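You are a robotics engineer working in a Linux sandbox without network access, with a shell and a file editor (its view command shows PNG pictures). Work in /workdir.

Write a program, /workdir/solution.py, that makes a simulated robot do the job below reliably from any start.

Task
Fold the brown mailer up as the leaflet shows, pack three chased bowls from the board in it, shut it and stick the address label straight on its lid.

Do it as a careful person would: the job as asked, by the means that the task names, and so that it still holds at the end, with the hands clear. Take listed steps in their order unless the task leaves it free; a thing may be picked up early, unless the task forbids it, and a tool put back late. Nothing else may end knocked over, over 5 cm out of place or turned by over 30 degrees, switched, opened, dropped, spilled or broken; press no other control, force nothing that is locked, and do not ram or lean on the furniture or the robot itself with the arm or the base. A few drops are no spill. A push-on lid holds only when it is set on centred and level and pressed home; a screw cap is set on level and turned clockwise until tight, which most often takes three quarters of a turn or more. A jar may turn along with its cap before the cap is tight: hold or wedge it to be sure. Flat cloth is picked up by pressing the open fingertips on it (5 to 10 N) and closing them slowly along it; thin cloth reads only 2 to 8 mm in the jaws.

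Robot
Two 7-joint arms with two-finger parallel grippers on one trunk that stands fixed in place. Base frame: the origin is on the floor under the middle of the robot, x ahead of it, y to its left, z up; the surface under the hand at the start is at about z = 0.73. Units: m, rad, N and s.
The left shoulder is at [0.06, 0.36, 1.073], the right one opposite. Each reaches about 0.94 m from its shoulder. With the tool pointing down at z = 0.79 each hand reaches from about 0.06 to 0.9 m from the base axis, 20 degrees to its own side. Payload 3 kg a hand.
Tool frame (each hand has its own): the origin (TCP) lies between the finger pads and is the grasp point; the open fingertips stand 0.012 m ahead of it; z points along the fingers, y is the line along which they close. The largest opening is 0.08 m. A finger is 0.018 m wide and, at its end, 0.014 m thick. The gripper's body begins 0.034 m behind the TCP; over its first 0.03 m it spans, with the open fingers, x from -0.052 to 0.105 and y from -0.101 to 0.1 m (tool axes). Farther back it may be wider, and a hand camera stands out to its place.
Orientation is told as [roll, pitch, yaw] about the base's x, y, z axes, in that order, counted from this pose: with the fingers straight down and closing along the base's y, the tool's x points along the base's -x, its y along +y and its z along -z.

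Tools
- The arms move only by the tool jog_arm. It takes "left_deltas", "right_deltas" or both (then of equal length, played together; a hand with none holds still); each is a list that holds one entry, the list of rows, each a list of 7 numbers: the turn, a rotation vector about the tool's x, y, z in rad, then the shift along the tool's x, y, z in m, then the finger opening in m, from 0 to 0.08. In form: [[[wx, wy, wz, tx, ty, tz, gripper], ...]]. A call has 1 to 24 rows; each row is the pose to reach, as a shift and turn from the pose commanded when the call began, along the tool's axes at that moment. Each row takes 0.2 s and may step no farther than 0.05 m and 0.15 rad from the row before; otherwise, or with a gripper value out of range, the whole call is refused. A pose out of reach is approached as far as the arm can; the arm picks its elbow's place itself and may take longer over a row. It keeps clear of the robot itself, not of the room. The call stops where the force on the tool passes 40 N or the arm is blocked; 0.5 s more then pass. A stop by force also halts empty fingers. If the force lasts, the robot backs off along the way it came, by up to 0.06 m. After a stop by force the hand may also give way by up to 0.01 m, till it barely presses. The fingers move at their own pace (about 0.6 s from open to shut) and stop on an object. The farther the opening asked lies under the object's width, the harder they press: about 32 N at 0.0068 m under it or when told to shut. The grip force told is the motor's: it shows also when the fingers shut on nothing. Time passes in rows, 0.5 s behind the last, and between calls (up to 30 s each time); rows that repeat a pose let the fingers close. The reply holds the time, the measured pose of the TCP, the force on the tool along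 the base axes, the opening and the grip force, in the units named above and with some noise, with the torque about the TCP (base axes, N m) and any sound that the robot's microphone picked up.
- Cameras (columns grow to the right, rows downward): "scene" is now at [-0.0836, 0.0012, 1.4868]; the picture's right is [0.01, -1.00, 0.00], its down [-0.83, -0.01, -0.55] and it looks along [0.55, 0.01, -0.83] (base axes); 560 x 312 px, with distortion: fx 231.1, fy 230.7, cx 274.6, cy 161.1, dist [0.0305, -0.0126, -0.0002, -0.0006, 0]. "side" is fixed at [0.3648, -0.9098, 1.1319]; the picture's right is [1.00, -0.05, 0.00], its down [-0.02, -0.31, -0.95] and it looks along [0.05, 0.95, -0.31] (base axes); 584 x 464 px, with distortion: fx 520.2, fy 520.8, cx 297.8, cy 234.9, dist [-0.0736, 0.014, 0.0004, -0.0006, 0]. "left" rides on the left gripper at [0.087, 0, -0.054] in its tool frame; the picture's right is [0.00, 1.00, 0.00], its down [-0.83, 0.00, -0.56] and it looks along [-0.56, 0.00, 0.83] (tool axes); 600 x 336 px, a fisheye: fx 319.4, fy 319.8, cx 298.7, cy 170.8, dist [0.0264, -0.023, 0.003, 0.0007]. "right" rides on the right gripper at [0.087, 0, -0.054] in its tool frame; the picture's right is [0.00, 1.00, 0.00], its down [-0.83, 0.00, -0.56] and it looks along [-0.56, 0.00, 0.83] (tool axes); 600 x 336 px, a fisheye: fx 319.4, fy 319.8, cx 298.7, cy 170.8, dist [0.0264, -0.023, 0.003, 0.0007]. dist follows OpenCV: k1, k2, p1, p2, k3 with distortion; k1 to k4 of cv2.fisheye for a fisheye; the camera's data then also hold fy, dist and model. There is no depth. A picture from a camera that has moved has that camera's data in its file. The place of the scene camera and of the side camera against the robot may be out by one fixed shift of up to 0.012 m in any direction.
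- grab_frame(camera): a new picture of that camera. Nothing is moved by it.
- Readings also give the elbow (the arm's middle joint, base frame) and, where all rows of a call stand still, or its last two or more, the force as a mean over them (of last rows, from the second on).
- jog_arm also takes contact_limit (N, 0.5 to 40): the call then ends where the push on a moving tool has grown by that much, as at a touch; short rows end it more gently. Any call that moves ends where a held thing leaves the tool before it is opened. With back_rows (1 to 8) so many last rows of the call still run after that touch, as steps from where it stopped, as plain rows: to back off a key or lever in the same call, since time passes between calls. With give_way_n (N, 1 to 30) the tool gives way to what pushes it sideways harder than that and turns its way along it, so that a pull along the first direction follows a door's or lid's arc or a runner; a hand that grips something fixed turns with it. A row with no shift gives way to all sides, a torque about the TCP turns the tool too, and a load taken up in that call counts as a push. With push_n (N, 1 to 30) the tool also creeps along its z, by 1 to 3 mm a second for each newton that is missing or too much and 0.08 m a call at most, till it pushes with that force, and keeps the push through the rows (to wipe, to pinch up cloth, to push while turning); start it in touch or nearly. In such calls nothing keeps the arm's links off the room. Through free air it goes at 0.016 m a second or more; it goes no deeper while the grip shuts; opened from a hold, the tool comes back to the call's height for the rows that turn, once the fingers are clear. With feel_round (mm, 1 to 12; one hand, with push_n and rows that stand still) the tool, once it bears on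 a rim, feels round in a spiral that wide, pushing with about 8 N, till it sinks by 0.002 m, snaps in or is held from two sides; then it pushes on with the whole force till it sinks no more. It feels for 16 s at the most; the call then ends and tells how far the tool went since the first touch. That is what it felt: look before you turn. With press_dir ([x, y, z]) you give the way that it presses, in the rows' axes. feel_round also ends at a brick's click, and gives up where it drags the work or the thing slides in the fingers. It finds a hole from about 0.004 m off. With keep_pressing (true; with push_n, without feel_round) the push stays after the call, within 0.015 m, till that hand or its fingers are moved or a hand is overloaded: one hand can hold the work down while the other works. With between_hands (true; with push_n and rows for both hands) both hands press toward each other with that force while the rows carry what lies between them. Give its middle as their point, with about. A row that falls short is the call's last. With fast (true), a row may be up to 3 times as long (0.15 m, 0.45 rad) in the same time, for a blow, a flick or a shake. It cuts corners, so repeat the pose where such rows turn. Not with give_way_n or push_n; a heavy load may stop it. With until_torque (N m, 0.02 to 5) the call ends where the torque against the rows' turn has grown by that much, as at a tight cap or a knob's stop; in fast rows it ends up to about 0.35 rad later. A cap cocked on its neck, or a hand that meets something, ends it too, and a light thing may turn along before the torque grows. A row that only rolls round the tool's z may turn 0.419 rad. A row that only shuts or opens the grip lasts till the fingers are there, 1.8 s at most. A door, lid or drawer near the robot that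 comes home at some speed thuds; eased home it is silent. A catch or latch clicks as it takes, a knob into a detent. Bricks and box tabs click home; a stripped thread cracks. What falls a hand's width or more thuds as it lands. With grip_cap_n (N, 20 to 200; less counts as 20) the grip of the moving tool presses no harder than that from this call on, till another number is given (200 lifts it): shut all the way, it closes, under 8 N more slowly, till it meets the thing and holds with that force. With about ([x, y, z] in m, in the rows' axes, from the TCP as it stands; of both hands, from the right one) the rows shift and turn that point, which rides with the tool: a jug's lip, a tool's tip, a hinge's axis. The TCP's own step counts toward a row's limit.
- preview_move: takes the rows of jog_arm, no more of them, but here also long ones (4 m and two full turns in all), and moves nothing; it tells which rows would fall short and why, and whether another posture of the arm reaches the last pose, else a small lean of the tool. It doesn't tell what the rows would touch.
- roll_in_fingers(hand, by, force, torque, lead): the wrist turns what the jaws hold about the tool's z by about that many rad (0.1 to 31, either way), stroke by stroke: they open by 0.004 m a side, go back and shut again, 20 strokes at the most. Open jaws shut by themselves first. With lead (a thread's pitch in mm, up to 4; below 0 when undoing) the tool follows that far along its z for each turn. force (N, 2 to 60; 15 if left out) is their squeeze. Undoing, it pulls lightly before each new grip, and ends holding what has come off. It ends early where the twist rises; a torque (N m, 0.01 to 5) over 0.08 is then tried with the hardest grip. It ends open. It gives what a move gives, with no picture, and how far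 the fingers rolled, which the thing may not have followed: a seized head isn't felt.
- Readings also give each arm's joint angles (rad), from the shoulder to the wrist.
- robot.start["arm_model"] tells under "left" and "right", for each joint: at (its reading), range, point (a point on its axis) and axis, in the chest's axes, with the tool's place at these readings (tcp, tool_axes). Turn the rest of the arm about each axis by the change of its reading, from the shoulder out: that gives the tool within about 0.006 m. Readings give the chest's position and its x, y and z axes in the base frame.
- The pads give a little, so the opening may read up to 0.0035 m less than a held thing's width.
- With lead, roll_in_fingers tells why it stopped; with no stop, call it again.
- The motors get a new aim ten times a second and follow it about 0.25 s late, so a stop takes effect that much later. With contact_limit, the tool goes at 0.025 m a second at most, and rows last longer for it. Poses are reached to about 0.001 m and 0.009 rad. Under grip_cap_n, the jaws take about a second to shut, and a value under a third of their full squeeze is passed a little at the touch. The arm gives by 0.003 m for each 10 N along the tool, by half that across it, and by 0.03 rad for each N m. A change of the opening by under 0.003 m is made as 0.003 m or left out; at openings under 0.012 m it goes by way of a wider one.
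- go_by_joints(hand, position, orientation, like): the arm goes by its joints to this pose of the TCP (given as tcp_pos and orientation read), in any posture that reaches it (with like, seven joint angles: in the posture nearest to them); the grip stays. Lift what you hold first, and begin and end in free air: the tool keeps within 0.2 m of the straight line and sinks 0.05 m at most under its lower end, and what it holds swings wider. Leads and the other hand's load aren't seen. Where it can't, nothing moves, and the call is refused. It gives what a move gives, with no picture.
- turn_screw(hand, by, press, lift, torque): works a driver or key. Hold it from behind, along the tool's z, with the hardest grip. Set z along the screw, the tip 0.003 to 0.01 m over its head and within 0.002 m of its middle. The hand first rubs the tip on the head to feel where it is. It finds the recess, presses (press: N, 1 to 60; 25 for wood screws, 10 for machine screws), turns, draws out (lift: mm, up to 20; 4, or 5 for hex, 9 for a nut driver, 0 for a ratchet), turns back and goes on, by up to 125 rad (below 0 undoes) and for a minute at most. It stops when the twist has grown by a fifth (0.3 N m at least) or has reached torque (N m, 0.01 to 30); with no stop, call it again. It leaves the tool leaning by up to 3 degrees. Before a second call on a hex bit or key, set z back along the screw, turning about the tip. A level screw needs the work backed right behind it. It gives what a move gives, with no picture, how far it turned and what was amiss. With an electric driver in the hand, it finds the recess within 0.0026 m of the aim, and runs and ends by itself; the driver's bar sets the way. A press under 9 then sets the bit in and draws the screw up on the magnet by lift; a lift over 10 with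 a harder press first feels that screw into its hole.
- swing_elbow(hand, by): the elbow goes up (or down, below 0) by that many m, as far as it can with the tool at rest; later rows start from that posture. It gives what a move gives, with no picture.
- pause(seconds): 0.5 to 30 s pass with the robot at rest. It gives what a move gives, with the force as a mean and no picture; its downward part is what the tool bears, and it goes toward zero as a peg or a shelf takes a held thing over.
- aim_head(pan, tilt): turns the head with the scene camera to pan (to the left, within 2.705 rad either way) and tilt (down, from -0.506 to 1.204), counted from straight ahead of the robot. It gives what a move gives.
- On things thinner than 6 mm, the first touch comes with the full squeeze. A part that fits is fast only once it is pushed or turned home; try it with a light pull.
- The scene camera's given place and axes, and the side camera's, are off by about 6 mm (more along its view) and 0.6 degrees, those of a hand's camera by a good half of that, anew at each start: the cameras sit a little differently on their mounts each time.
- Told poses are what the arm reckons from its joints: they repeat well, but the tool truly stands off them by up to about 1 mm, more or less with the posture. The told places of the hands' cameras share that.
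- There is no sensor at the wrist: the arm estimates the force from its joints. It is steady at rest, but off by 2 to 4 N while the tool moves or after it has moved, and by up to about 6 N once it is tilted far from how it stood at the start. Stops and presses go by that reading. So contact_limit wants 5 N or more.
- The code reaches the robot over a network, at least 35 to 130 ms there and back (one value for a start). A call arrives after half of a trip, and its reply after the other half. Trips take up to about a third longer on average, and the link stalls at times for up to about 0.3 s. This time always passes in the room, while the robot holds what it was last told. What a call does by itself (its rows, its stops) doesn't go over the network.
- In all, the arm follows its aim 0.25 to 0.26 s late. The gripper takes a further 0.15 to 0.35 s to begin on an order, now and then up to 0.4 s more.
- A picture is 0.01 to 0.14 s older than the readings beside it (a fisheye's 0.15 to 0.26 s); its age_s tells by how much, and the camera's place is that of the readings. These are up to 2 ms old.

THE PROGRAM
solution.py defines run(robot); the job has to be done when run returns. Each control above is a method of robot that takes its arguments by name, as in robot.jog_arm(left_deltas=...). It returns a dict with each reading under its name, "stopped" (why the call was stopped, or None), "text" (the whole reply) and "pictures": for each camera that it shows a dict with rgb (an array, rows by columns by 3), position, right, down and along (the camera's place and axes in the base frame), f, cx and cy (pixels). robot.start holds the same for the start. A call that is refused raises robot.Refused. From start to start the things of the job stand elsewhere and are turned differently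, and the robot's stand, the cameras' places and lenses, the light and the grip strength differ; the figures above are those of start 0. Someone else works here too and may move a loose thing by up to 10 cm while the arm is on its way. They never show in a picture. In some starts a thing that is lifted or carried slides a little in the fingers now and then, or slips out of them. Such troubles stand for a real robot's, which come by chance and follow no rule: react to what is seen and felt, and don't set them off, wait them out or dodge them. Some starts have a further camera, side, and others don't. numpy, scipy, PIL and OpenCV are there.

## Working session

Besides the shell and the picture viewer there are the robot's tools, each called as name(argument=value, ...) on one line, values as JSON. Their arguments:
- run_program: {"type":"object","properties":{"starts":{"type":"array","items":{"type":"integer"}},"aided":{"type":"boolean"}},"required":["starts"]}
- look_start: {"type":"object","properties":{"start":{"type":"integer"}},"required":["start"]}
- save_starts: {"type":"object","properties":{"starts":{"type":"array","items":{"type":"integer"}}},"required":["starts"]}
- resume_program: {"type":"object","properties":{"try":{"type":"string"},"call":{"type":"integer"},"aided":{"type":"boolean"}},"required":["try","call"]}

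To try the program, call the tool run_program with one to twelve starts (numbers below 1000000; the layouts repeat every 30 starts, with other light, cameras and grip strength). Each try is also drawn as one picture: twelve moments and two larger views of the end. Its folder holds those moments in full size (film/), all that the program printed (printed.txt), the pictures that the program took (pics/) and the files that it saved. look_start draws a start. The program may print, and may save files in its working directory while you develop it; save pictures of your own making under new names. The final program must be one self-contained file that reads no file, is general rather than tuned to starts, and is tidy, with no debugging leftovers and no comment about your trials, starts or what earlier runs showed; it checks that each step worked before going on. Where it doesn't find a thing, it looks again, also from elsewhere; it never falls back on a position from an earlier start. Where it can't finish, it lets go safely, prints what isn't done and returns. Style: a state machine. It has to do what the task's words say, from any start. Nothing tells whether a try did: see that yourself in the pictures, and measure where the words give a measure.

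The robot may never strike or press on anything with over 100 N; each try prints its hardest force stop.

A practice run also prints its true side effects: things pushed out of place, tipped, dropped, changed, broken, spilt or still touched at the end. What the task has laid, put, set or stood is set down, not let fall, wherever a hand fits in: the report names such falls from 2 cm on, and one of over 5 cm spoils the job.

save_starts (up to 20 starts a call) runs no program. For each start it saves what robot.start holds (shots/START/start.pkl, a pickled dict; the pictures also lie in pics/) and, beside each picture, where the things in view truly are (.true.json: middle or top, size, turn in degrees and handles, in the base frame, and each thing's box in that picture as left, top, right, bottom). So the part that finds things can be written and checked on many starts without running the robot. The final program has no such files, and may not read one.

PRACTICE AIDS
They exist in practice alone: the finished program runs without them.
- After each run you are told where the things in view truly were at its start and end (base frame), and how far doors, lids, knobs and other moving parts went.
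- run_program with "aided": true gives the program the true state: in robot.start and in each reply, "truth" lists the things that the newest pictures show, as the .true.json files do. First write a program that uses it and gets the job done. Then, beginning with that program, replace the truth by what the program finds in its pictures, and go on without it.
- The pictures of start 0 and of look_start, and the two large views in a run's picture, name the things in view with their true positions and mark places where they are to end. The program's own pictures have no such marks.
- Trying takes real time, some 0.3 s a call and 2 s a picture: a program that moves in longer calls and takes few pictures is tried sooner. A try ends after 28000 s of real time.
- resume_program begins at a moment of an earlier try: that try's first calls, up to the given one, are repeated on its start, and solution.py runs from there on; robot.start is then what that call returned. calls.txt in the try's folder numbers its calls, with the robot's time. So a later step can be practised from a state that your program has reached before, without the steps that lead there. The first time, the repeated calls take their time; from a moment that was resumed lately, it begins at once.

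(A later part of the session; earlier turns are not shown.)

```bash
cd /workdir && cat src/d_layout.py src/d_view.py
```

```text
# ---------------------------------------------------------------- what stands where

BOARD, FEEDER = vec(70, 150), vec(60, 59)       # half sizes
LABEL, LABEL_HEIGHT = vec(30, 40), 75.0
FEEDER_BEHIND_LABEL = 43.0
BOWL_RADIUS, BOWL_HEIGHT, BOARD_HEIGHT = 27.0, 22.0, 10.0
ROBOT_FRONT = 185.0             # the robot's platform ends short of this
TABLE_ROOM = 440.0              # the table is clear this far from its front edge


def flat(x, y, yaw=0.0, z=0.0):
    return Pose((x, y, z), turn(EZ, yaw))


def along(outline, spacing):
    """Points along a closed outline, with the direction of the outline at each."""
    points, directions = [], []
    for a, b in zip(outline, np.roll(outline, -1, 0)):
        length = np.linalg.norm(b - a)
        if length > 0.5:
            count = max(round(length / spacing), 1)
            points += [a + (b - a) * (n + 0.5) / count for n in range(count)]
            directions += [(b - a) / length] * count
    return np.array(points), np.array(directions)


def rectangle(half):
    return np.array([(x * half[0], y * half[1], 0) for x, y in ((-1, -1), (1, -1), (1, 1), (-1, 1))])


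def distance_to(pose, half, points):
    """How far the points lie outside a rectangle, seen from above; below zero inside."""
    beyond = np.abs(pose.inverse()(points)[..., :2]) - half
    return np.linalg.norm(np.maximum(beyond, 0), axis=-1) + np.minimum(beyond.max(-1), 0)


class Layout:
    """What is known of the mailer and of the things around it, in the working frame."""

    def __init__(self):
        self.box, self.angles = flat(0, 520), {name: 0.0 for name in PANELS}
        self.board = self.label = self.feeder = self.edge = None
        self.loose, self.packed = [], []    # the bowls' rims: outside the mailer, and inside it in its frame

    def is_inside(self, bowl):
        return distance_to(self.box, (HALF_WIDTH, HALF_DEPTH), bowl) < -10

    def obstacles(self):
        bowls = [(flat(*bowl[:2]), vec(BOWL_RADIUS, BOWL_RADIUS)) for bowl in self.loose]
        return [(self.board, BOARD), (self.feeder, FEEDER), (self.label, LABEL), *bowls]

    def free_span(self, near, far):
        """From where to where the table is clear, from left to right, between these depths."""
        points = np.vstack([pose(along(rectangle(half), 10)[0]) for pose, half in self.obstacles()])
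        x = points[:, 0] + np.sign(points[:, 0]) * 0.8 * np.abs(points[:, 1] - np.clip(points[:, 1], near, far))
        return x[x < 0].max(), x[x > 0].min()

    def free_way(self, goal):
        """Places of the flat blank on its way to `goal` that keep it off the other things."""
        rim = np.vstack([along(panel[3], 20)[0] for panel in PANELS.values()])
        pivot, first = vec(0, 40, 0), yaw_of(self.box)
        farthest = max(self.box(rim)[:, 1].max(), self.edge + TABLE_ROOM)

        def way(bulge):
            shares = np.linspace(0, 1, 13)[1:]
            return [Pose(self.box(pivot) + s * (goal(pivot) - self.box(pivot)) + 4 * s * (1 - s) * bulge,
                         turn(EZ, first + s * wrap(yaw_of(goal) - first))) @ Pose(-pivot) for s in shares]

        def cost(bulge):
            points = np.array([pose(rim) for pose in way(bulge)])
            gaps = [distance_to(pose, half, points).min(1) for pose, half in self.obstacles()]
            gaps += [points[..., 1].min(1) - max(ROBOT_FRONT, self.edge - 70), farthest - points[..., 1].max(1)]
            return np.sum(np.maximum(18 - np.array(gaps), 0) ** 2) + 0.1 * np.linalg.norm(bulge)

        return way(min((vec(x, y, 0) for x in range(-75, 76, 25) for y in range(-50, 76, 25)), key=cost))


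# ---------------------------------------------------------------- pictures

COARSE, MEDIUM, FINE = 3.5, 1.5, 0.5    # blurs of the edge map, in pixels
FAINT_EDGE = 0.025                      # change of log brightness per pixel
MISSING_EDGE = 0.3                      # what a pixel of outline costs where the picture shows no edge


class View:
    """One picture with the place of its camera, and a map of the edges that it shows."""

    def __init__(self, camera, picture, mount, hands):
        self.camera, self.picture = camera, picture
        axes = np.column_stack([picture[axis] for axis in ("right", "down", "along")])
        self.told = TO_TABLE @ Pose(1000 * np.array(picture["position"]), axes)
        self.pose = self.told @ mount
        self.colours = cv2.GaussianBlur(np.log(np.float32(picture["rgb"]) + 12), (0, 0), 0.7)
        self.open = self.unblocked(hands)
        self.edges = self.edge_maps(self.colours)

    def edge_maps(self, image):
        dx, dy = (cv2.Sobel(image, -1, *order, scale=1 / 8) for order in ((1, 0), (0, 1)))
        xx, xy, yy = (dx * dx).sum(2), (dx * dy).sum(2), (dy * dy).sum(2)
        energy = cv2.GaussianBlur(xx + yy, (0, 0), 2) + FAINT_EDGE ** 2
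        edges = np.dstack([(yy - xx) / energy, -2 * xy / energy, np.ones_like(xx)]) * self.open[..., None]
        return {blur: cv2.GaussianBlur(edges, (0, 0), blur) for blur in (COARSE, MEDIUM, FINE)}

    def of_white(self):
        """The same view with nothing but the edges of white paper, whose print is wiped out."""
        blue = cv2.morphologyEx(self.colours[..., 2], cv2.MORPH_CLOSE, np.ones((5, 5)))
        paper = np.clip(blue - np.median(self.colours[..., 2][self.open > 0]), 0.5, 1.0)
        view = copy.copy(self)
        view.edges = self.edge_maps(np.dstack([paper] * 3))
        return view

    def about(self, frame):
        """The same view, for things that are placed in this frame."""
        view = copy.copy(self)
        view.pose = frame.inverse() @ self.pose
        return view

    def unblocked(self, hands):
        """The part of the picture that the grippers leave open."""
        mask = np.ones(self.colours.shape[:2], np.uint8)
        corners = np.array(list(np.ndindex(3, 3, 3))) / 2
        for hand in hands:
            for low, high in hand_boxes(hand.width)[:6 if hand.name == self.camera else None]:
                points = hand.pose(low - 2 + corners * (high - low + 4))
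                points = points[self.pose.inverse()(points)[:, 2] > 5]
                if len(points):
                    cv2.fillConvexPoly(mask, cv2.convexHull(np.int32(self.project(points))), 0)
        return np.float32(cv2.erode(mask, np.ones((7, 7))))

    def project(self, points):
        local, lens = self.pose.inverse()(points), self.picture["dist"]
        x, y, z = local[..., 0], local[..., 1], local[..., 2]
        if self.picture["model"] == "fisheye":
            radius = np.hypot(x, y) + 1e-9
            angle = np.minimum(np.arctan2(radius, z), 1.4)
            scale = angle * np.polyval([*lens[::-1], 1], angle ** 2) / radius
            x, y = x * scale, y * scale
        else:
            x, y = (np.clip(value / np.maximum(z, 1), -2, 2) for value in (x, y))
            r2 = np.minimum(x * x + y * y, 3)
            scale = np.polyval([lens[4], lens[1], lens[0], 1], r2)
            x, y = (x * scale + 2 * lens[2] * x * y + lens[3] * (r2 + 2 * x * x),
                    y * scale + 2 * lens[3] * x * y + lens[2] * (r2 + 2 * y * y))
        return np.stack([self.picture["f"] * x + self.picture["cx"], self.picture["fy"] * y + self.picture["cy"]], -1)

    def sample(self, image, pixels):
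        rows = np.float32(pixels).reshape(-1, pixels.shape[-2], 2)
        values = [cv2.remap(image, rows[n:n + 30000], None, cv2.INTER_LINEAR) for n in range(0, len(rows), 30000)]
        return np.concatenate(values).reshape(*pixels.shape[:-1], -1)

    def shows(self, points):
        return self.sample(self.open, self.project(points))[..., 0]

    def redness(self, points):
        return self.sample(self.colours, self.project(points)) @ (1, 0, -1)

    def trace(self, strokes, blur):
        """For short strokes (pairs of points): how strongly an edge runs along each, and how much of it is in view."""
        first, last = self.project(strokes[..., 0, :]), self.project(strokes[..., 1, :])
        x, y = np.moveaxis(last - first, -1, 0)
        length = np.hypot(x, y) + 1e-9
        straight, diagonal, shown = np.moveaxis(self.sample(self.edges[blur], (first + last) / 2), -1, 0)
        return (straight * (x * x - y * y) + diagonal * 2 * x * y) / length, shown * length

    def support(self, strokes, blur):
        """How well the picture bears an outline out, in pixels of edge."""
        if not strokes.size:
            return np.zeros(strokes.shape[:-3])
        edge, length = self.trace(strokes, blur)
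        return (edge - MISSING_EDGE * length).sum(-1)


def strokes_of(outline, spacing):
    points, directions = along(outline, spacing)
    return points[:, None] + directions[:, None] * [[-spacing / 2], [spacing / 2]]


def circle(radius):
    return np.array([(radius * cos(angle), radius * sin(angle), 0) for angle in range(0, 360, 10)])


def climb(score, count):
    """The nearest peak of a smooth function of `count` values, starting from zero."""
    def descent(values):
        slope = [(score(values - step) - score(values + step)) / 0.5 for step in 0.25 * np.eye(count)]
        return -score(values), np.array(slope)

    return optimize.minimize(descent, np.zeros(count), jac=True, method="L-BFGS-B",
                             options={"maxiter": 10 + 2 * count, "maxls": 6, "ftol": 1e-5}).x


def nudged(pose, x, y, yaw):
    return flat(pose.p[0] + x, pose.p[1] + y, yaw_of(pose) + yaw, pose.p[2])


def support(sights, pose, blur):
    """Sums up how well outlines, each paired with a view, fit at this pose."""
    return sum(view.support(pose(strokes), blur) for view, strokes in sights)


def settle(sights, pose):
    """The pose near the given one at which the outlines fit best."""
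    for blur in (COARSE, MEDIUM, FINE):
        pose = nudged(pose, *climb(lambda values: support(sights, nudged(pose, *values), blur), 3))
    return pose


def search(sights, pose, reach, turns, spacing, count=4, blur=COARSE):
    """The `count` best poses, far enough apart, within `reach` (x, y) of the given one and turned by one of `turns`."""
    axes = [np.arange(-size, size + 1, spacing) for size in reach]
    shifts = np.stack(np.meshgrid(*axes, 0, indexing="ij"), -1).reshape(-1, 3)
    sparse = [(view, strokes[::len(strokes) // 100 + 1]) for view, strokes in sights]
    scores = np.array([sum(view.support(nudged(pose, 0, 0, yaw)(strokes) + shifts[:, None, None], blur)
                           for view, strokes in sparse) for yaw in turns])
    found = []
    for _ in range(count):
        row, column = np.unravel_index(scores.argmax(), scores.shape)
        found.append(nudged(pose, *shifts[column, :2], turns[row]))
        scores[:, np.linalg.norm(shifts - shifts[column], axis=1) < 2.5 * spacing] = -np.inf
    return found


class Outline:
    """The edges and creases of the mailer, cut into short strokes."""

    SPACING, CORNER = 6.0, vec(-230, -130)

    def __init__(self):
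        self.chart = np.full((430, 460), -1, np.int32)
        for number, panel in enumerate(PANELS.values()):
            cv2.fillPoly(self.chart, [np.int32(16 * (panel[3][:, :2] - self.CORNER))], number, shift=4)
        pieces = []
        for number, (_, crease, axis, outline) in enumerate(PANELS.values()):
            for point, direction in zip(*along(outline, self.SPACING)):
                outward = np.cross(direction, EZ)
                outward *= 1 if self.panel_at(point - 3 * outward) == number else -1
                beyond = self.panel_at(point + 2 * outward)
                child = beyond if beyond >= 0 and list(PANELS.values())[beyond][0] == list(PANELS)[number] else -1
                if not number or np.linalg.norm(np.cross(point - crease, axis)) > 0.1:
                    pieces.append((number, child, point, direction, outward))
        self.panel, self.child, self.points, self.directions, self.outward = map(np.array, zip(*pieces))

    def panel_at(self, points):
        column, row = np.moveaxis(np.int32(np.clip(points[..., :2] - self.CORNER + 0.5, 0, (459, 429))), -1, 0)
        return self.chart[row, column]

    def seen_from(self, eye, angles):
        """The strokes that show from `eye`, all in the mailer's frame."""
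        poses = fold(angles).values()
        turns, shifts = np.array([pose.R for pose in poses]), np.array([pose.p for pose in poses])
        points, directions, outward = (np.einsum("nij,nj->ni", turns[self.panel], values)
                                       for values in (self.points, self.directions, self.outward))
        points += shifts[self.panel]
        normal, next_normal = turns[self.panel, :, 2], turns[self.child, :, 2]
        facing, next_facing, edge_on = (((eye - points) * way).sum(1)[:, None] > 0 for way in (normal, next_normal, outward))
        bend = (normal * next_normal).sum(1)
        corner = (normal + next_normal) / np.maximum(1 + bend, 0.8)[:, None] * np.where(facing & next_facing, 1, -0.6)
        points += MID * np.where(self.child[:, None] < 0, normal * np.where(facing, 1, -1) * ~edge_on, corner)
        local, eyes = (points - shifts[:, None]) @ turns, (eye - shifts[:, None]) @ turns
        share = (local[..., 2] - MID) / (local[..., 2] - eyes[..., 2] + 1e-9)
        crossed = self.panel_at(local + share[..., None] * (eyes - local)) == np.arange(len(turns))[:, None]
        hidden = (crossed & (share * np.linalg.norm(eye - points, axis=1) > 2.5) & (share < 1)).any(0)
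        shown = ~hidden & ((self.child < 0) | (bend < 0.9))
        return self.apart(eye, points[shown], directions[shown])

    def apart(self, eye, points, directions):
        """Strokes through the points, shortened where they overlap as seen from `eye`, so that no edge counts twice."""
        distance = np.linalg.norm(points - eye, axis=1, keepdims=True)
        rays = (points - eye) / distance
        sideways = np.cross(rays, directions) + 1e-9
        size = np.linalg.norm(sideways, axis=1, keepdims=True)
        across, ahead = sideways / size @ rays.T, np.cross(sideways / size, rays) @ rays.T
        overlap = np.maximum(1 - np.abs(ahead) / (self.SPACING * size / distance).T, 0) * np.exp(-(across / 0.007) ** 2)
        half = directions * self.SPACING / 2 / np.maximum(overlap.sum(1, keepdims=True), 1)
        return np.stack([points - half, points + half], 1)
```

```bash
cd /workdir && cat src/d_scene.py
```

```text
# ---------------------------------------------------------------- seeing

MOUNT_PLAY = vec(2, 2, 5, 0.35, 0.35, 0.35)     # how far a hand's camera may sit off its told place and axes
CLEARLY_SEEN = 0.5                              # share of an outline along which edges must run
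BOWL_RIM = strokes_of(circle(BOWL_RADIUS - 1), 4)
BOWL_SEATS = [vec(0, y, BOWL_HEIGHT) for y in (-95, 0, 95)]
LADEN_BOARD = np.vstack([strokes_of(rectangle(BOARD), 4)] + [BOWL_RIM + seat for seat in BOWL_SEATS])
TRAVEL = {"front": (0, 125), "back": (0, 110), "lid": (0, 92), "tuck": (0, 125),
          "ear": (-60, 115), "outer": (0, 90), "top": (0, 90), "wing": (0, 110)}
LABEL_RIM = strokes_of(rectangle(LABEL), 3)


def clearness(sights, pose):
    """The share of the outlines in view along which the pictures show an edge."""
    edge, length = np.sum([[values.sum() for values in view.trace(pose(strokes), FINE)] for view, strokes in sights], 0)
    return edge / (length + 30)


def locate(sights, near, reach, turns, spacing, blur=COARSE):
    """The best pose within reach for outlines that are each paired with a view, or None if none fits."""
    poses = [settle(sights, pose) for pose in [near] + search(sights, near, reach, turns, spacing, blur=blur)]
    best = max(poses, key=lambda pose: support(sights, pose, FINE))
    return best if clearness(sights, best) > CLEARLY_SEEN else None


def is_apart(bowl, others):
    return all(np.linalg.norm(bowl - other) > 1.3 * BOWL_RADIUS for other in others)


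def in_all(views, strokes):
    return [(view, strokes) for view in views]


class Scene(Layout):
    """Keeps the layout up to date from pictures."""

    def __init__(self, arms):
        super().__init__()
        self.arms, self.outline = arms, Outline()
        self.mounts = {camera: Pose() for camera in ("scene", *HAND.values())}
        self.card_redness = {}

    def view(self, camera):
        picture = self.arms.robot.grab_frame(camera=camera)["pictures"][camera]
        return View(camera, picture, self.mounts[camera], self.arms.hands.values())

    def views(self, *sides):
        self.arms.wait(0.5)
        return [self.view(HAND[side]) for side in sides]

    def sights(self, views, angles):
        return [(view, self.outline.seen_from(self.box.inverse()(view.pose.p), angles)) for view in views]

    # ---- the first look round

    def find_blank(self, tilt):
        """Finds the flat blank roughly with the head's camera, and returns the view."""
        self.arms.read(self.arms.robot.aim_head(pan=0, tilt=tilt))
        self.arms.wait(0.5)
        view = self.view("scene")
        box = locate(self.sights([view], {}), flat(0, 520), (220, 230), np.arange(-180, 180, 6), 12, MEDIUM)
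        if not box:
            raise Failed("the blank is not to be seen")
        self.box = box
        return view

    def take_stock(self, overview, views):
        """Finds all things from an overview and from views of the hands' cameras, which it calibrates."""
        rough = self.box
        self.box = locate(self.sights(views, {}), rough, (120, 120), np.arange(-12, 13, 3), 10) or rough
        self.calibrate(views)
        if any(clearness([sight], self.box) < CLEARLY_SEEN for sight in self.sights(views, {})):
            raise Failed("the views of the blank do not agree")
        overview.pose = self.box @ rough.inverse() @ overview.pose
        self.card_redness = {view.camera: np.median(view.redness(self.box(circle(45)))) for view in views}
        self.edge = self.find_edge(views)
        views = [overview, *views]
        self.board = locate(in_all(views, LADEN_BOARD), flat(-360, self.edge + 200, 0, BOARD_HEIGHT),
                            (170, 170), np.arange(-90, 90, 5), 8)
        label = locate(in_all([view.of_white() for view in views], LABEL_RIM),
                       flat(320, self.edge + 150, 0, LABEL_HEIGHT), (176, 176), np.arange(-90, 90, 10), 8)
        if not (self.board and label):
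            raise Failed("the board or the label is not to be seen")
        self.loose = list(self.board(BOWL_SEATS))
        self.set_label(label)

    def set_label(self, label):
        self.label, self.feeder = label, label @ Pose((0, FEEDER_BEHIND_LABEL, 0))

    def calibrate(self, views):
        """Fits the blank's pose together with how the hands' cameras truly sit on their mounts."""
        sights, start = self.sights(views, {}), self.box

        def assume(values):
            self.box = nudged(start, *values[:3] * (10, 10, 3))
            for camera, offset in zip(HAND.values(), values[3:].reshape(2, 6) * MOUNT_PLAY):
                self.mounts[camera] = Pose(offset[:3], Rotation.from_rotvec(offset[3:], degrees=True).as_matrix())
            for view in views:
                view.pose = view.told @ self.mounts[view.camera]

        def pixels(values):
            assume(values)
            return np.concatenate([view.project(self.box(strokes)).ravel() for view, strokes in sights])

        def fit(values, blur):
            assume(values)
            return support(sights, self.box, blur) - 5 / blur * values @ values

        values = np.zeros(15)
        slopes = np.array([pixels(step) - pixels(values) for step in np.eye(15)])
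        even = np.linalg.inv(np.linalg.cholesky(slopes @ slopes.T / slopes.shape[1] + 0.002 * np.eye(15)))
        for blur in (COARSE, MEDIUM, FINE):
            values += climb(lambda change: fit(values + change @ even, blur), 15) @ even
        assume(values)

    def find_edge(self, views):
        """The depth of the table's front edge: where its wood, redder than the card, begins."""
        x, y, _ = self.box.p
        depths = np.arange(y - 380, y - 20)
        grid = np.stack(np.meshgrid(np.arange(x - 300, x + 301, 10), depths, 0), -1)[:, :, 0]
        bare = self.outline.panel_at(self.box.inverse()(grid)) < 0
        wood = shown = 0
        for view in views:
            weight = view.shows(grid) * bare * (depths < view.pose.p[1])[:, None]
            wood += (weight * (view.redness(grid) > self.card_redness[view.camera] - 0.08)).sum(1)
            shown += weight.sum(1)
        rise = np.correlate(wood / (shown + 5), [-1 / 30] * 30 + [1 / 10] * 10)
        if rise.max() < 0.5:
            raise Failed("the table's edge is not to be seen")
        return depths[rise.argmax() + 30] - 0.5

    # ---- keeping track

    def follow(self, views, creases):
        """Updates the mailer's pose and the angles of these creases; those in a tuple share one angle."""
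        box = locate(self.sights(views, self.angles), self.box, (120, 120), np.arange(-24, 25, 6), 12)
        if not box:
            raise Failed("the mailer is not to be seen")
        self.box = box
        creases = [names if isinstance(names, tuple) else (names,) for names in creases]
        fits = [self.refit(views, creases, reaches) for reaches in ((12, 12), (120, 9))[:1 + bool(creases)]]
        _, self.box, angles = max(fits, key=lambda fit: fit[0])
        self.angles.update(angles)

    def refit(self, views, creases, reaches):
        """Fits the creases one by one and then the pose, once for each reach. Returns merit, pose and angles."""
        def merit(angles, blur):
            surprise = sum(np.log1p(abs(angles[names[0]] - self.angles[names[0]]) / 3) for names in creases)
            return support(self.sights(views, angles), box, blur) - 10 * surprise

        def variants(names, reach, step):
            values = np.clip(angles[names[0]] + np.arange(-reach, reach + 1, step), *TRAVEL[names[0].split()[-1]])
            return [{**angles, **dict.fromkeys(names, value)} for value in np.unique(values)]

        box, angles = self.box, self.angles
        for reach in reaches:
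            for names in creases:
                angles = max(variants(names, reach, 3), key=lambda angles: merit(angles, MEDIUM))
                angles = max(variants(names, 3, 1), key=lambda angles: merit(angles, FINE))
            box = settle(self.sights(views, angles), box)
        return merit(angles, FINE), box, angles

    def bowls_in(self, view, middle, reach):
        """The middles of round edges with bare metal inside them, within reach of `middle` and at its height."""
        sights, rims = [(view, BOWL_RIM)], []
        poses = [settle(sights, pose) for pose in search(sights, Pose(middle), reach, [0], 4, 10, MEDIUM)]
        for pose in sorted(poses, key=lambda pose: -clearness(sights, pose)):
            metal = np.median(view.redness(pose(circle(14)))) < self.card_redness[view.camera] - 0.18
            if metal and clearness(sights, pose) > CLEARLY_SEEN and is_apart(pose.p, rims):
                rims.append(pose.p)
        return rims

    def find_loose_bowls(self, view):
        """Updates the bowls outside the mailer, as far as the view covers them."""
        x, y, _ = view.pose((0, 0, view.pose.p[2]))
        seen = []
        for z in (BOARD_HEIGHT, 0):
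            seen += [rim for rim in self.bowls_in(view, (x, y, z + BOWL_HEIGHT), (200, 160))
                     if (distance_to(self.board, BOARD, rim) < 0) == (z > 0)
                     and not self.is_inside(rim) and is_apart(rim, seen)]
        self.loose = seen + [bowl for bowl in self.loose
                             if is_apart(bowl, seen) and view.shows(bowl + circle(BOWL_RADIUS)).mean() < 0.8]

    def find_packed_bowls(self, view):
        rims = self.bowls_in(view, self.box((0, 0, CARD + BOWL_HEIGHT)), (76, 44))
        self.packed = [self.box.inverse()(rim) for rim in rims if self.is_inside(rim)]

    def find_label(self, views, near, reach):
        """The label's pose within reach of `near` and in its plane, or None."""
        views = [view.of_white().about(near) for view in views]
        label = locate(in_all(views, LABEL_RIM), Pose(), (reach, reach), np.arange(-40, 41, 8), 6)
        return label and near @ label
```

```bash
cd /workdir && sed -n 1,380p src/e_job.py
```

```text
# ---------------------------------------------------------------- the job

SAFE_HEIGHT = 235.0             # fingertips this high pass over the upright lid
BOWL_PLACES = [((34, -2), (56, 26)), ((-34, -2), (-56, 26)), ((0, -11), None)]    # set down at, pushed on to
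TRIES = 3

State = namedtuple("State", "name action creases is_done")


def ears(side):
    return [part(side, "back ear"), part(side, "front ear")]


class Job:
    def __init__(self, robot):
        self.arms = Arms(robot)
        self.scene = Scene(self.arms)
        self.angles = self.scene.angles
        self.go, self.travel = self.arms.go, self.arms.travel
        self.work, self.wait = self.arms.work, self.arms.wait
        self.troubles = (Failed, robot.Refused)
        self.holding, self.latched = set(), set()
        self.attempt, self.labelled = 0, False

    # ---- the state machine

    def states(self):
        """In the leaflet's order: what each state does, which creases it moves and how to tell that it worked."""
        def past(angle, *creases):
            return lambda: all(self.angles[name] > angle for name in creases)

        def side_states(side):
            outer, top, inner = (part(side, name) for name in SIDE_CHAIN)
            walls = ["front", "back"] * (side == LEFT)
            return [
                State(f"fold the {HAND[side]} ears in", lambda: self.fold_ears(side), walls + ears(side), past(55, *ears(side))),
                State(f"raise the {HAND[side]} side", lambda: self.raise_side(side), walls + [outer], past(25, outer)),
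                State(f"roll the {HAND[side]} side in", lambda: self.fold_side(side), walls + [outer, (top, inner)],
                      lambda: side in self.latched and past(78, outer, top)()),
            ]

        def wing_state(side):
            wing = part(side, "wing")
            return State(f"fold the {wing}", lambda: self.fold_wing(side), [wing], past(78, wing))

        front = ["front", part(LEFT, "front ear"), part(RIGHT, "front ear")]
        return [
            State("find the things", self.survey, [], lambda: self.scene.loose),
            State("lift the front wall", self.lift_front, front, lambda: self.holding),
            State("crease the front wall", self.crease_front, front, past(88, "front")),
            State("start the back crease", self.crease_back, ["back", "front"], past(12, "back")),
            State("lift the back wall", self.lift_back, ["back"], past(33, "back")),
            State("crease the back wall", self.push_back_over, ["back", "front"], past(76, "back")),
            *side_states(LEFT),
            *side_states(RIGHT),
            State("pack the bowls", self.pack, [], lambda: len(self.scene.packed) >= 3),
            State("fold the tuck flap", self.fold_tuck, ["tuck"], past(55, "tuck")),
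            wing_state(LEFT),
            wing_state(RIGHT),
            State("bend the lid forward", self.bend_lid, ["lid"], past(30, "lid")),
            State("shut the lid", self.shut, ["lid"], past(85, "lid")),
            State("stick the label on", self.stick_label, ["lid"], lambda: self.labelled),
        ]

    def run(self):
        states = self.states()
        while states and self.attempt < TRIES:
            if self.carry_out(states[0]):
                states, self.attempt = states[1:], 0
            else:
                self.attempt += 1
        if states:
            print("Not done:", "; ".join(state.name for state in states))
        self.withdraw()

    def carry_out(self, state):
        """One attempt at a state, followed by a look at what came of it."""
        print(f"{state.name}, attempt {self.attempt + 1}")
        if not self.succeeds(state.action):
            self.withdraw()
        if (self.scene.loose or self.scene.packed) and not self.succeeds(self.look, *state.creases):
            self.withdraw()
            return False
        return state.is_done()

    def succeeds(self, action, *arguments):
        try:
            action(*arguments)
        except self.troubles as trouble:
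            print(f"Trouble: {trouble}")
            return False
        return True

    def withdraw(self):
        """Backs out of the last stroke, lets go of what the hands hold or press and takes them up out of the work."""
        def lift(side):
            hand = self.arms[side]
            if hand.opening < hand.width - 0.5:
                self.work({side: [hand.pose, min(hand.width + 20, 80)]}, GENTLE)
            if hand.pose.p[2] < SAFE_HEIGHT - 20:
                back = hand.pose @ Pose((0, 0, -50))
                self.go({side: [back, back.shifted(0, 0, max(SAFE_HEIGHT - back.p[2], 0))]}, 15)

        self.succeeds(self.arms.retrace)
        for side in sorted(HAND, key=lambda side: (side in self.holding, -self.arms[side].pose.p[2])):
            self.succeeds(lift, side)
        self.holding.clear()

    # ---- getting about

    @property
    def box(self):
        return self.scene.box

    def at(self, point, R):
        return self.box @ place(point, R)

    def outward(self, pose, side, x, y, z):
        """The pose shifted along the mailer's axes, x toward this side."""
        return pose.shifted(*self.box.R @ (side * x, y, z))

    def perch(self, side):
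        """Where a hand waits and looks at the mailer from."""
        x, y, _ = clear_of_shoulder(side, self.box.p + (side * 160, -110, 0))
        return place((x, y, SAFE_HEIGHT), attitude(side, np.degrees(np.arctan2(y - self.box.p[1] - 40, 160))))

    def rest(self, *sides):
        for side in sides:
            self.travel(side, self.perch(side))

    def look(self, *creases):
        """Looks at the mailer with the hands that do not hold it."""
        sides = [side for side in (RIGHT, LEFT) if side not in self.holding]
        self.rest(*sides)
        self.scene.follow(self.scene.views(*sides), creases)

    def survey(self):
        self.go({side: [80, place((side * (330 + 30 * self.attempt), 400, 300), attitude(side, -90))] for side in HAND})
        overview, views = self.scene.find_blank(0.9 - 0.1 * self.attempt), []
        x, y, _ = self.box((0, 40, 0))
        for heading, dx, dy, z in ((-90, 210 + 40 * self.attempt, -150, 270), (0, 150, -60, 200)):
            self.go({side: [place(clear_of_shoulder(side, (x + side * dx, y + dy, z)), attitude(side, heading))]
                     for side in HAND})
            views += self.scene.views(LEFT, RIGHT)
        self.rest(LEFT, RIGHT)
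        self.scene.take_stock(overview, views + self.scene.views(LEFT, RIGHT))

    def station(self, y, left_room, right_room, behind=80):
        """A square place for the mailer at depth y, near the middle, with this room to either side."""
        low, high = self.scene.free_span(y - 80, y + behind)
        low, high = low + left_room, high - right_room
        return Pose((np.clip(0, low, high) if low < high else (low + high) / 2, y, 0))

    def depth(self, nearest, farthest):
        """The handiest depth for the mailer within these distances from the table's edge."""
        return np.clip(500, self.scene.edge + nearest, self.scene.edge + farthest)

    # ---- moving and holding the mailer

    def slide(self, goal):
        """Slides the flat blank over the table under a fingertip on each side; they run a little ahead of it."""
        def hands(boxes, *heights):
            return {side: [0] + [box @ place((side * 122, 12 - side * skew, z), R @ attitude(side, 0))
                                 for box in boxes for z in heights] for side in HAND}

        def ahead(box):
            return nudged(box, *0.08 * (box.p - self.box.p)[:2], 0.08 * wrap(yaw_of(box) - yaw_of(self.box)))

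        way = [ahead(box) for box in self.scene.free_way(goal)]
        skew, R = np.clip(yaw_of(self.box), -30, 30), turn(EZ, -yaw_of(self.box) / 2)
        self.go(hands([self.box], 110, 14))
        self.work(hands([self.box], -1), GENTLE)
        self.work(hands(way, -1), 20)
        self.arms.ease(LEFT, RIGHT)
        self.scene.box = goal
        self.go(hands(way[-1:], 60))
        self.look()

    def pinch_front(self, side, x, lean, elbow=0):
        pose = self.box @ front_pinch(side, x, 89, lean)
        self.travel(side, pose @ Pose((0, 0, -75)), elbow)
        self.go({side: [30, pose]}, 15)
        self.close_on(side, "front wall")
        self.angles["front"] = 89

    def close_on(self, side, panel):
        self.arms.grip(side, 0)
        if not 1 < self.arms[side].width < 7:
            raise Failed(f"the {panel} is not in the fingers")
        self.holding.add(side)

    def carry(self, side, goal):
        """Draws the mailer to `goal` with the hand that holds it."""
        now = self.arms[side].aim
        then = goal @ self.box.inverse() @ now
        self.work({side: [now.shifted(0, 0, 2), then.shifted(0, 0, 2), then]}, 15)
        self.scene.box = goal

    def bear_down(self, side, by):
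        self.work({side: [self.arms[side].aim.shifted(0, 0, -by)]}, 2)

    def let_go(self, side, opening=30):
        self.work({side: [self.arms[side].pose]}, 2)
        self.arms.grip(side, opening)
        self.holding.discard(side)
        self.go({side: [self.arms[side].aim @ Pose((0, 0, -65))]}, 30)

    def pin(self, side, pose, opening, elbow=0):
        """Presses the card on the table with the fingertips at `pose`."""
        self.travel(side, pose.shifted(0, 0, 80), elbow)
        self.go({side: [opening, pose.shifted(0, 0, 16)]}, 20)
        self.work({side: [pose]}, GENTLE)
        self.bear_down(side, np.clip((16 - self.arms[side].force[2]) / 2.5, -2, 3))

    def hold_wall(self, side):
        pose = self.at((side * 99.8, -42, 32), attitude(side, -90))
        self.travel(side, pose.shifted(0, 0, 80))
        self.go({side: [40, pose]}, 16)
        self.arms.grip(side, 0)
        if not 6 < self.arms[side].width < 14:
            raise Failed("the side wall is not in the fingers")
        self.bear_down(side, 4)

    # ---- front and back wall

    def bring_to_edge(self):
        """Squares the blank with its front wall over the table's edge, where a finger gets under it."""
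        edge = self.scene.edge
        least, most = 13, np.clip(edge - ROBOT_FRONT - 5, 21, 35)
        goal = self.station(edge + HALF_DEPTH + FRONT_HEIGHT - (least + most) / 2, 232, 232)
        for _ in range(2 * TRIES):
            overhang = edge - self.box(wall_point("front", LIFTER_X, FRONT_HEIGHT, 0))[1]
            if least <= overhang <= most and abs(self.box.p[0] - goal.p[0]) < 15 and abs(yaw_of(self.box)) < 5:
                return
            self.slide(goal)
        raise Failed("the blank does not slide into place")

    def lift_front(self):
        """Lifts the front wall by its overhanging edge, and closes the right hand on it once it is upright."""
        def closing(opening):
            return [opening, self.box @ front_lift(92, opening)]

        first = self.angles["front"]
        if first < 25:
            self.bring_to_edge()
        holder = self.box @ place((-52, 68, 1), turn(EX, -3.5) @ attitude(LEFT, 0, 20), (0, 42, TIP))
        start = self.box @ front_lift(first, gap=6 + first / 5)
        self.travel(RIGHT, start.shifted(30, max(360 - start.p[1], 0), 80), 30)
        self.pin(LEFT, holder, 80)
        self.go({RIGHT: [80, start.shifted(0, 0, 22)]}, 20)
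        self.go({RIGHT: [start]}, GENTLE)
        if self.arms[RIGHT].pose.p[2] > start.p[2] + 3:
            raise Failed("the finger does not get past the table's edge")
        self.work({RIGHT: [self.box @ front_lift(first)]}, 2)
        self.work({RIGHT: [self.box @ front_lift(angle) for angle in steps(first, 92, 6)]
                   + [item for opening in steps(80, 12, 14) for item in closing(opening)]})
        self.arms.ease(LEFT)
        self.close_on(RIGHT, "front wall")
        self.go({LEFT: [self.outward(holder, LEFT, 30, 0, 90)]}, 30)
        self.work({RIGHT: [self.box @ front_pinch(RIGHT, LIFTER_X, 90, LIFTER_LEAN, 37)]}, GENTLE)
        self.angles["front"] = 90

    def stand_front_up(self):
        """Takes the slanting front wall between the right fingers, which set it upright as they close."""
        def astride(share):
            return self.box @ front_pinch(RIGHT, LIFTER_X, 90, LIFTER_LEAN, 37).shifted(0, share * (rear + fore) / 2, 0)

        angle = self.angles["front"]
        rear, fore = 16 - 24 * cos(angle) / sin(angle), -16 - FRONT_HEIGHT * cos(angle)
        self.travel(RIGHT, astride(1).shifted(0, 0, 70))
        self.go({RIGHT: [rear - fore, astride(1)]}, 15)
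        self.work({RIGHT: [item for share in steps(1, 0, 0.2)
                           for item in (12 + share * (rear - fore - 12), astride(share))]})
        self.close_on(RIGHT, "front wall")

    def crease_front(self):
        """Leans the front wall over in the right hand; the left then presses it further by its edge,
        so that it springs back to square."""
        def presser(angle, bearing=4.0):
            return (self.box @ front_press(angle)).shifted(0, 0, -bearing)

        deepest, hand = 153 + 3 * self.attempt, self.arms[LEFT]
        if not self.holding:
            self.stand_front_up()
        self.carry(RIGHT, self.station(self.depth(75, 165), 232, 232, 220))
        self.angles["front"] = 90
        self.look()
        upright = self.box.inverse() @ self.arms[RIGHT].pose
        self.work({RIGHT: [self.box @ hinge(vec(0, -HALF_DEPTH, MID), -EX, angle) @ upright for angle in steps(0, 28, 4)]})
        self.travel(LEFT, presser(114, -50))
        self.go({LEFT: [0, presser(114, -10)]}, 10)
        self.work({LEFT: [presser(114, 6)]}, GENTLE)
        self.let_go(RIGHT)
        self.work({LEFT: [presser(angle) for angle in steps(114, deepest, 5)]}, 5)
        for _ in range(3):
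            self.wait(1)
            self.bear_down(LEFT, np.clip(hand.pose.p[2] - presser(deepest, 0).p[2], -3, 4))
        self.wait(3)
        self.work({LEFT: [presser(angle, 1) for angle in steps(deepest, 110, 6)]}, 6)
        self.go({LEFT: [presser(98, -10), presser(95, -50)]}, 12)
        self.angles.update({"front": springs_back_to(deepest), **{part(side, "front ear"): -34 for side in HAND}})

    def crease_back(self):
        """Tips the base up about the pinned back wall; let down again, it lifts the lid off the table."""
        def tipped(first, last):
            return [self.box @ tipping(angle) @ front_pinch(LEFT, 70, 89 - min(angle, 10), 15)
                    for angle in steps(first, last, 4)]

        holder = self.at((70, 100, -2), attitude(RIGHT, 90, 15, 45))
        self.pinch_front(LEFT, 70, 15)
        self.pin(RIGHT, holder, 0, 20)
        self.work({LEFT: tipped(0, 60)})
        self.wait(3)
        self.work({LEFT: tipped(60, 30)})
        self.arms.ease(RIGHT)
        self.go({RIGHT: [holder.shifted(10, 10, 42), holder.shifted(90, 10, 110)]}, 25)
        self.travel(RIGHT, self.at((270, 60, 200), attitude(RIGHT, 0)))
        self.work({LEFT: tipped(30, 0)})
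        self.angles["back"] = 22
        self.carry(LEFT, self.station(self.depth(45, 165), 232, 232, 220))
        self.let_go(LEFT)

    def lift_back(self):
        def lifter(first, last):
            return [self.box @ back_lift(angle) for angle in steps(first, last, 6)]

        first, holder = self.angles["back"], self.at((-30, -22, -3), attitude(LEFT, -90, 8, -90))
        start = self.box @ back_lift(first - 3)
        self.travel(RIGHT, start.shifted(130, -20, 110))
        self.pin(LEFT, holder, 70)
        self.go({RIGHT: [0, start.shifted(50, 0, 50), start]}, 25)
        self.work({RIGHT: lifter(first, 100)}, 20)
        self.wait(3)
        self.work({RIGHT: lifter(100, 40)}, 25)
        self.angles["back"] = 54
        self.arms.ease(LEFT)
        self.go({LEFT: [holder.shifted(0, 0, 80)], RIGHT: [self.arms[RIGHT].aim.shifted(150, -20, 60)]}, 25)

    def push_back_over(self):
        def pusher(first, last, *height):
            return [self.box @ back_push(angle, *height) for angle in steps(first, last, 5)]

        first, holder = self.angles["back"], self.at((-198, 0, -4), attitude(LEFT, 0))
        start = (self.box @ back_push(first, 215)).shifted(0, 10, -22)
        self.pin(LEFT, holder, 50)
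        self.travel(RIGHT, self.outward(start, RIGHT, 170, -30, 50))
        self.go({RIGHT: [0, self.outward(start, RIGHT, 120, 0, 0), start]})
        self.work({RIGHT: pusher(first, 132)}, 20)
        self.work({RIGHT: [self.box @ back_push(132, 60), self.box @ back_push(134, 46)]}, 12)
        self.work({RIGHT: pusher(134, 158, 46)}, 4)
        self.wait(6)
        self.work({RIGHT: [self.box @ back_push(132, 46), self.box @ back_push(130)] + pusher(130, 78)}, 20)
        self.angles["back"] = 86
        self.arms.ease(LEFT)
        self.go({RIGHT: [self.arms[RIGHT].aim.shifted(0, 10, 60)], LEFT: [holder.shifted(0, 0, 110)]})
        self.go({RIGHT: [self.at((200, 30, 260), attitude(RIGHT, -90))]})

    # ---- ears and side walls

    def hold_front(self, side):
        """Takes the mailer by its front wall to where there is room to work on its other side, and holds it there."""
        if side in self.holding:
            return
        self.pinch_front(side, *((82, 22, 21) if side == RIGHT else (72, 28, 0)))
        self.carry(side, self.station(self.depth(65, 260), *((240, 232) if side == RIGHT else (125, 315))))
        self.bear_down(side, 6)
        self.look()

    def fold_ears(self, side):
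        self.hold_front(-side)
        if self.angles[part(side, "back ear")] <= 55:
            self.fold_ear(side, "back ear", back_ear_push, (-23, 136, 66), [(50, -5, 120), (18, 0, 50)], (20, -10, 70))
        if self.angles[part(side, "front ear")] <= 55:
            self.fold_ear(side, "front ear", front_ear_push, (-45, 145, 72), [(0, 0, 70)], (25, -10, 70))

    def fold_side(self, side):
        if side == RIGHT:
            self.hold_front(LEFT)
```

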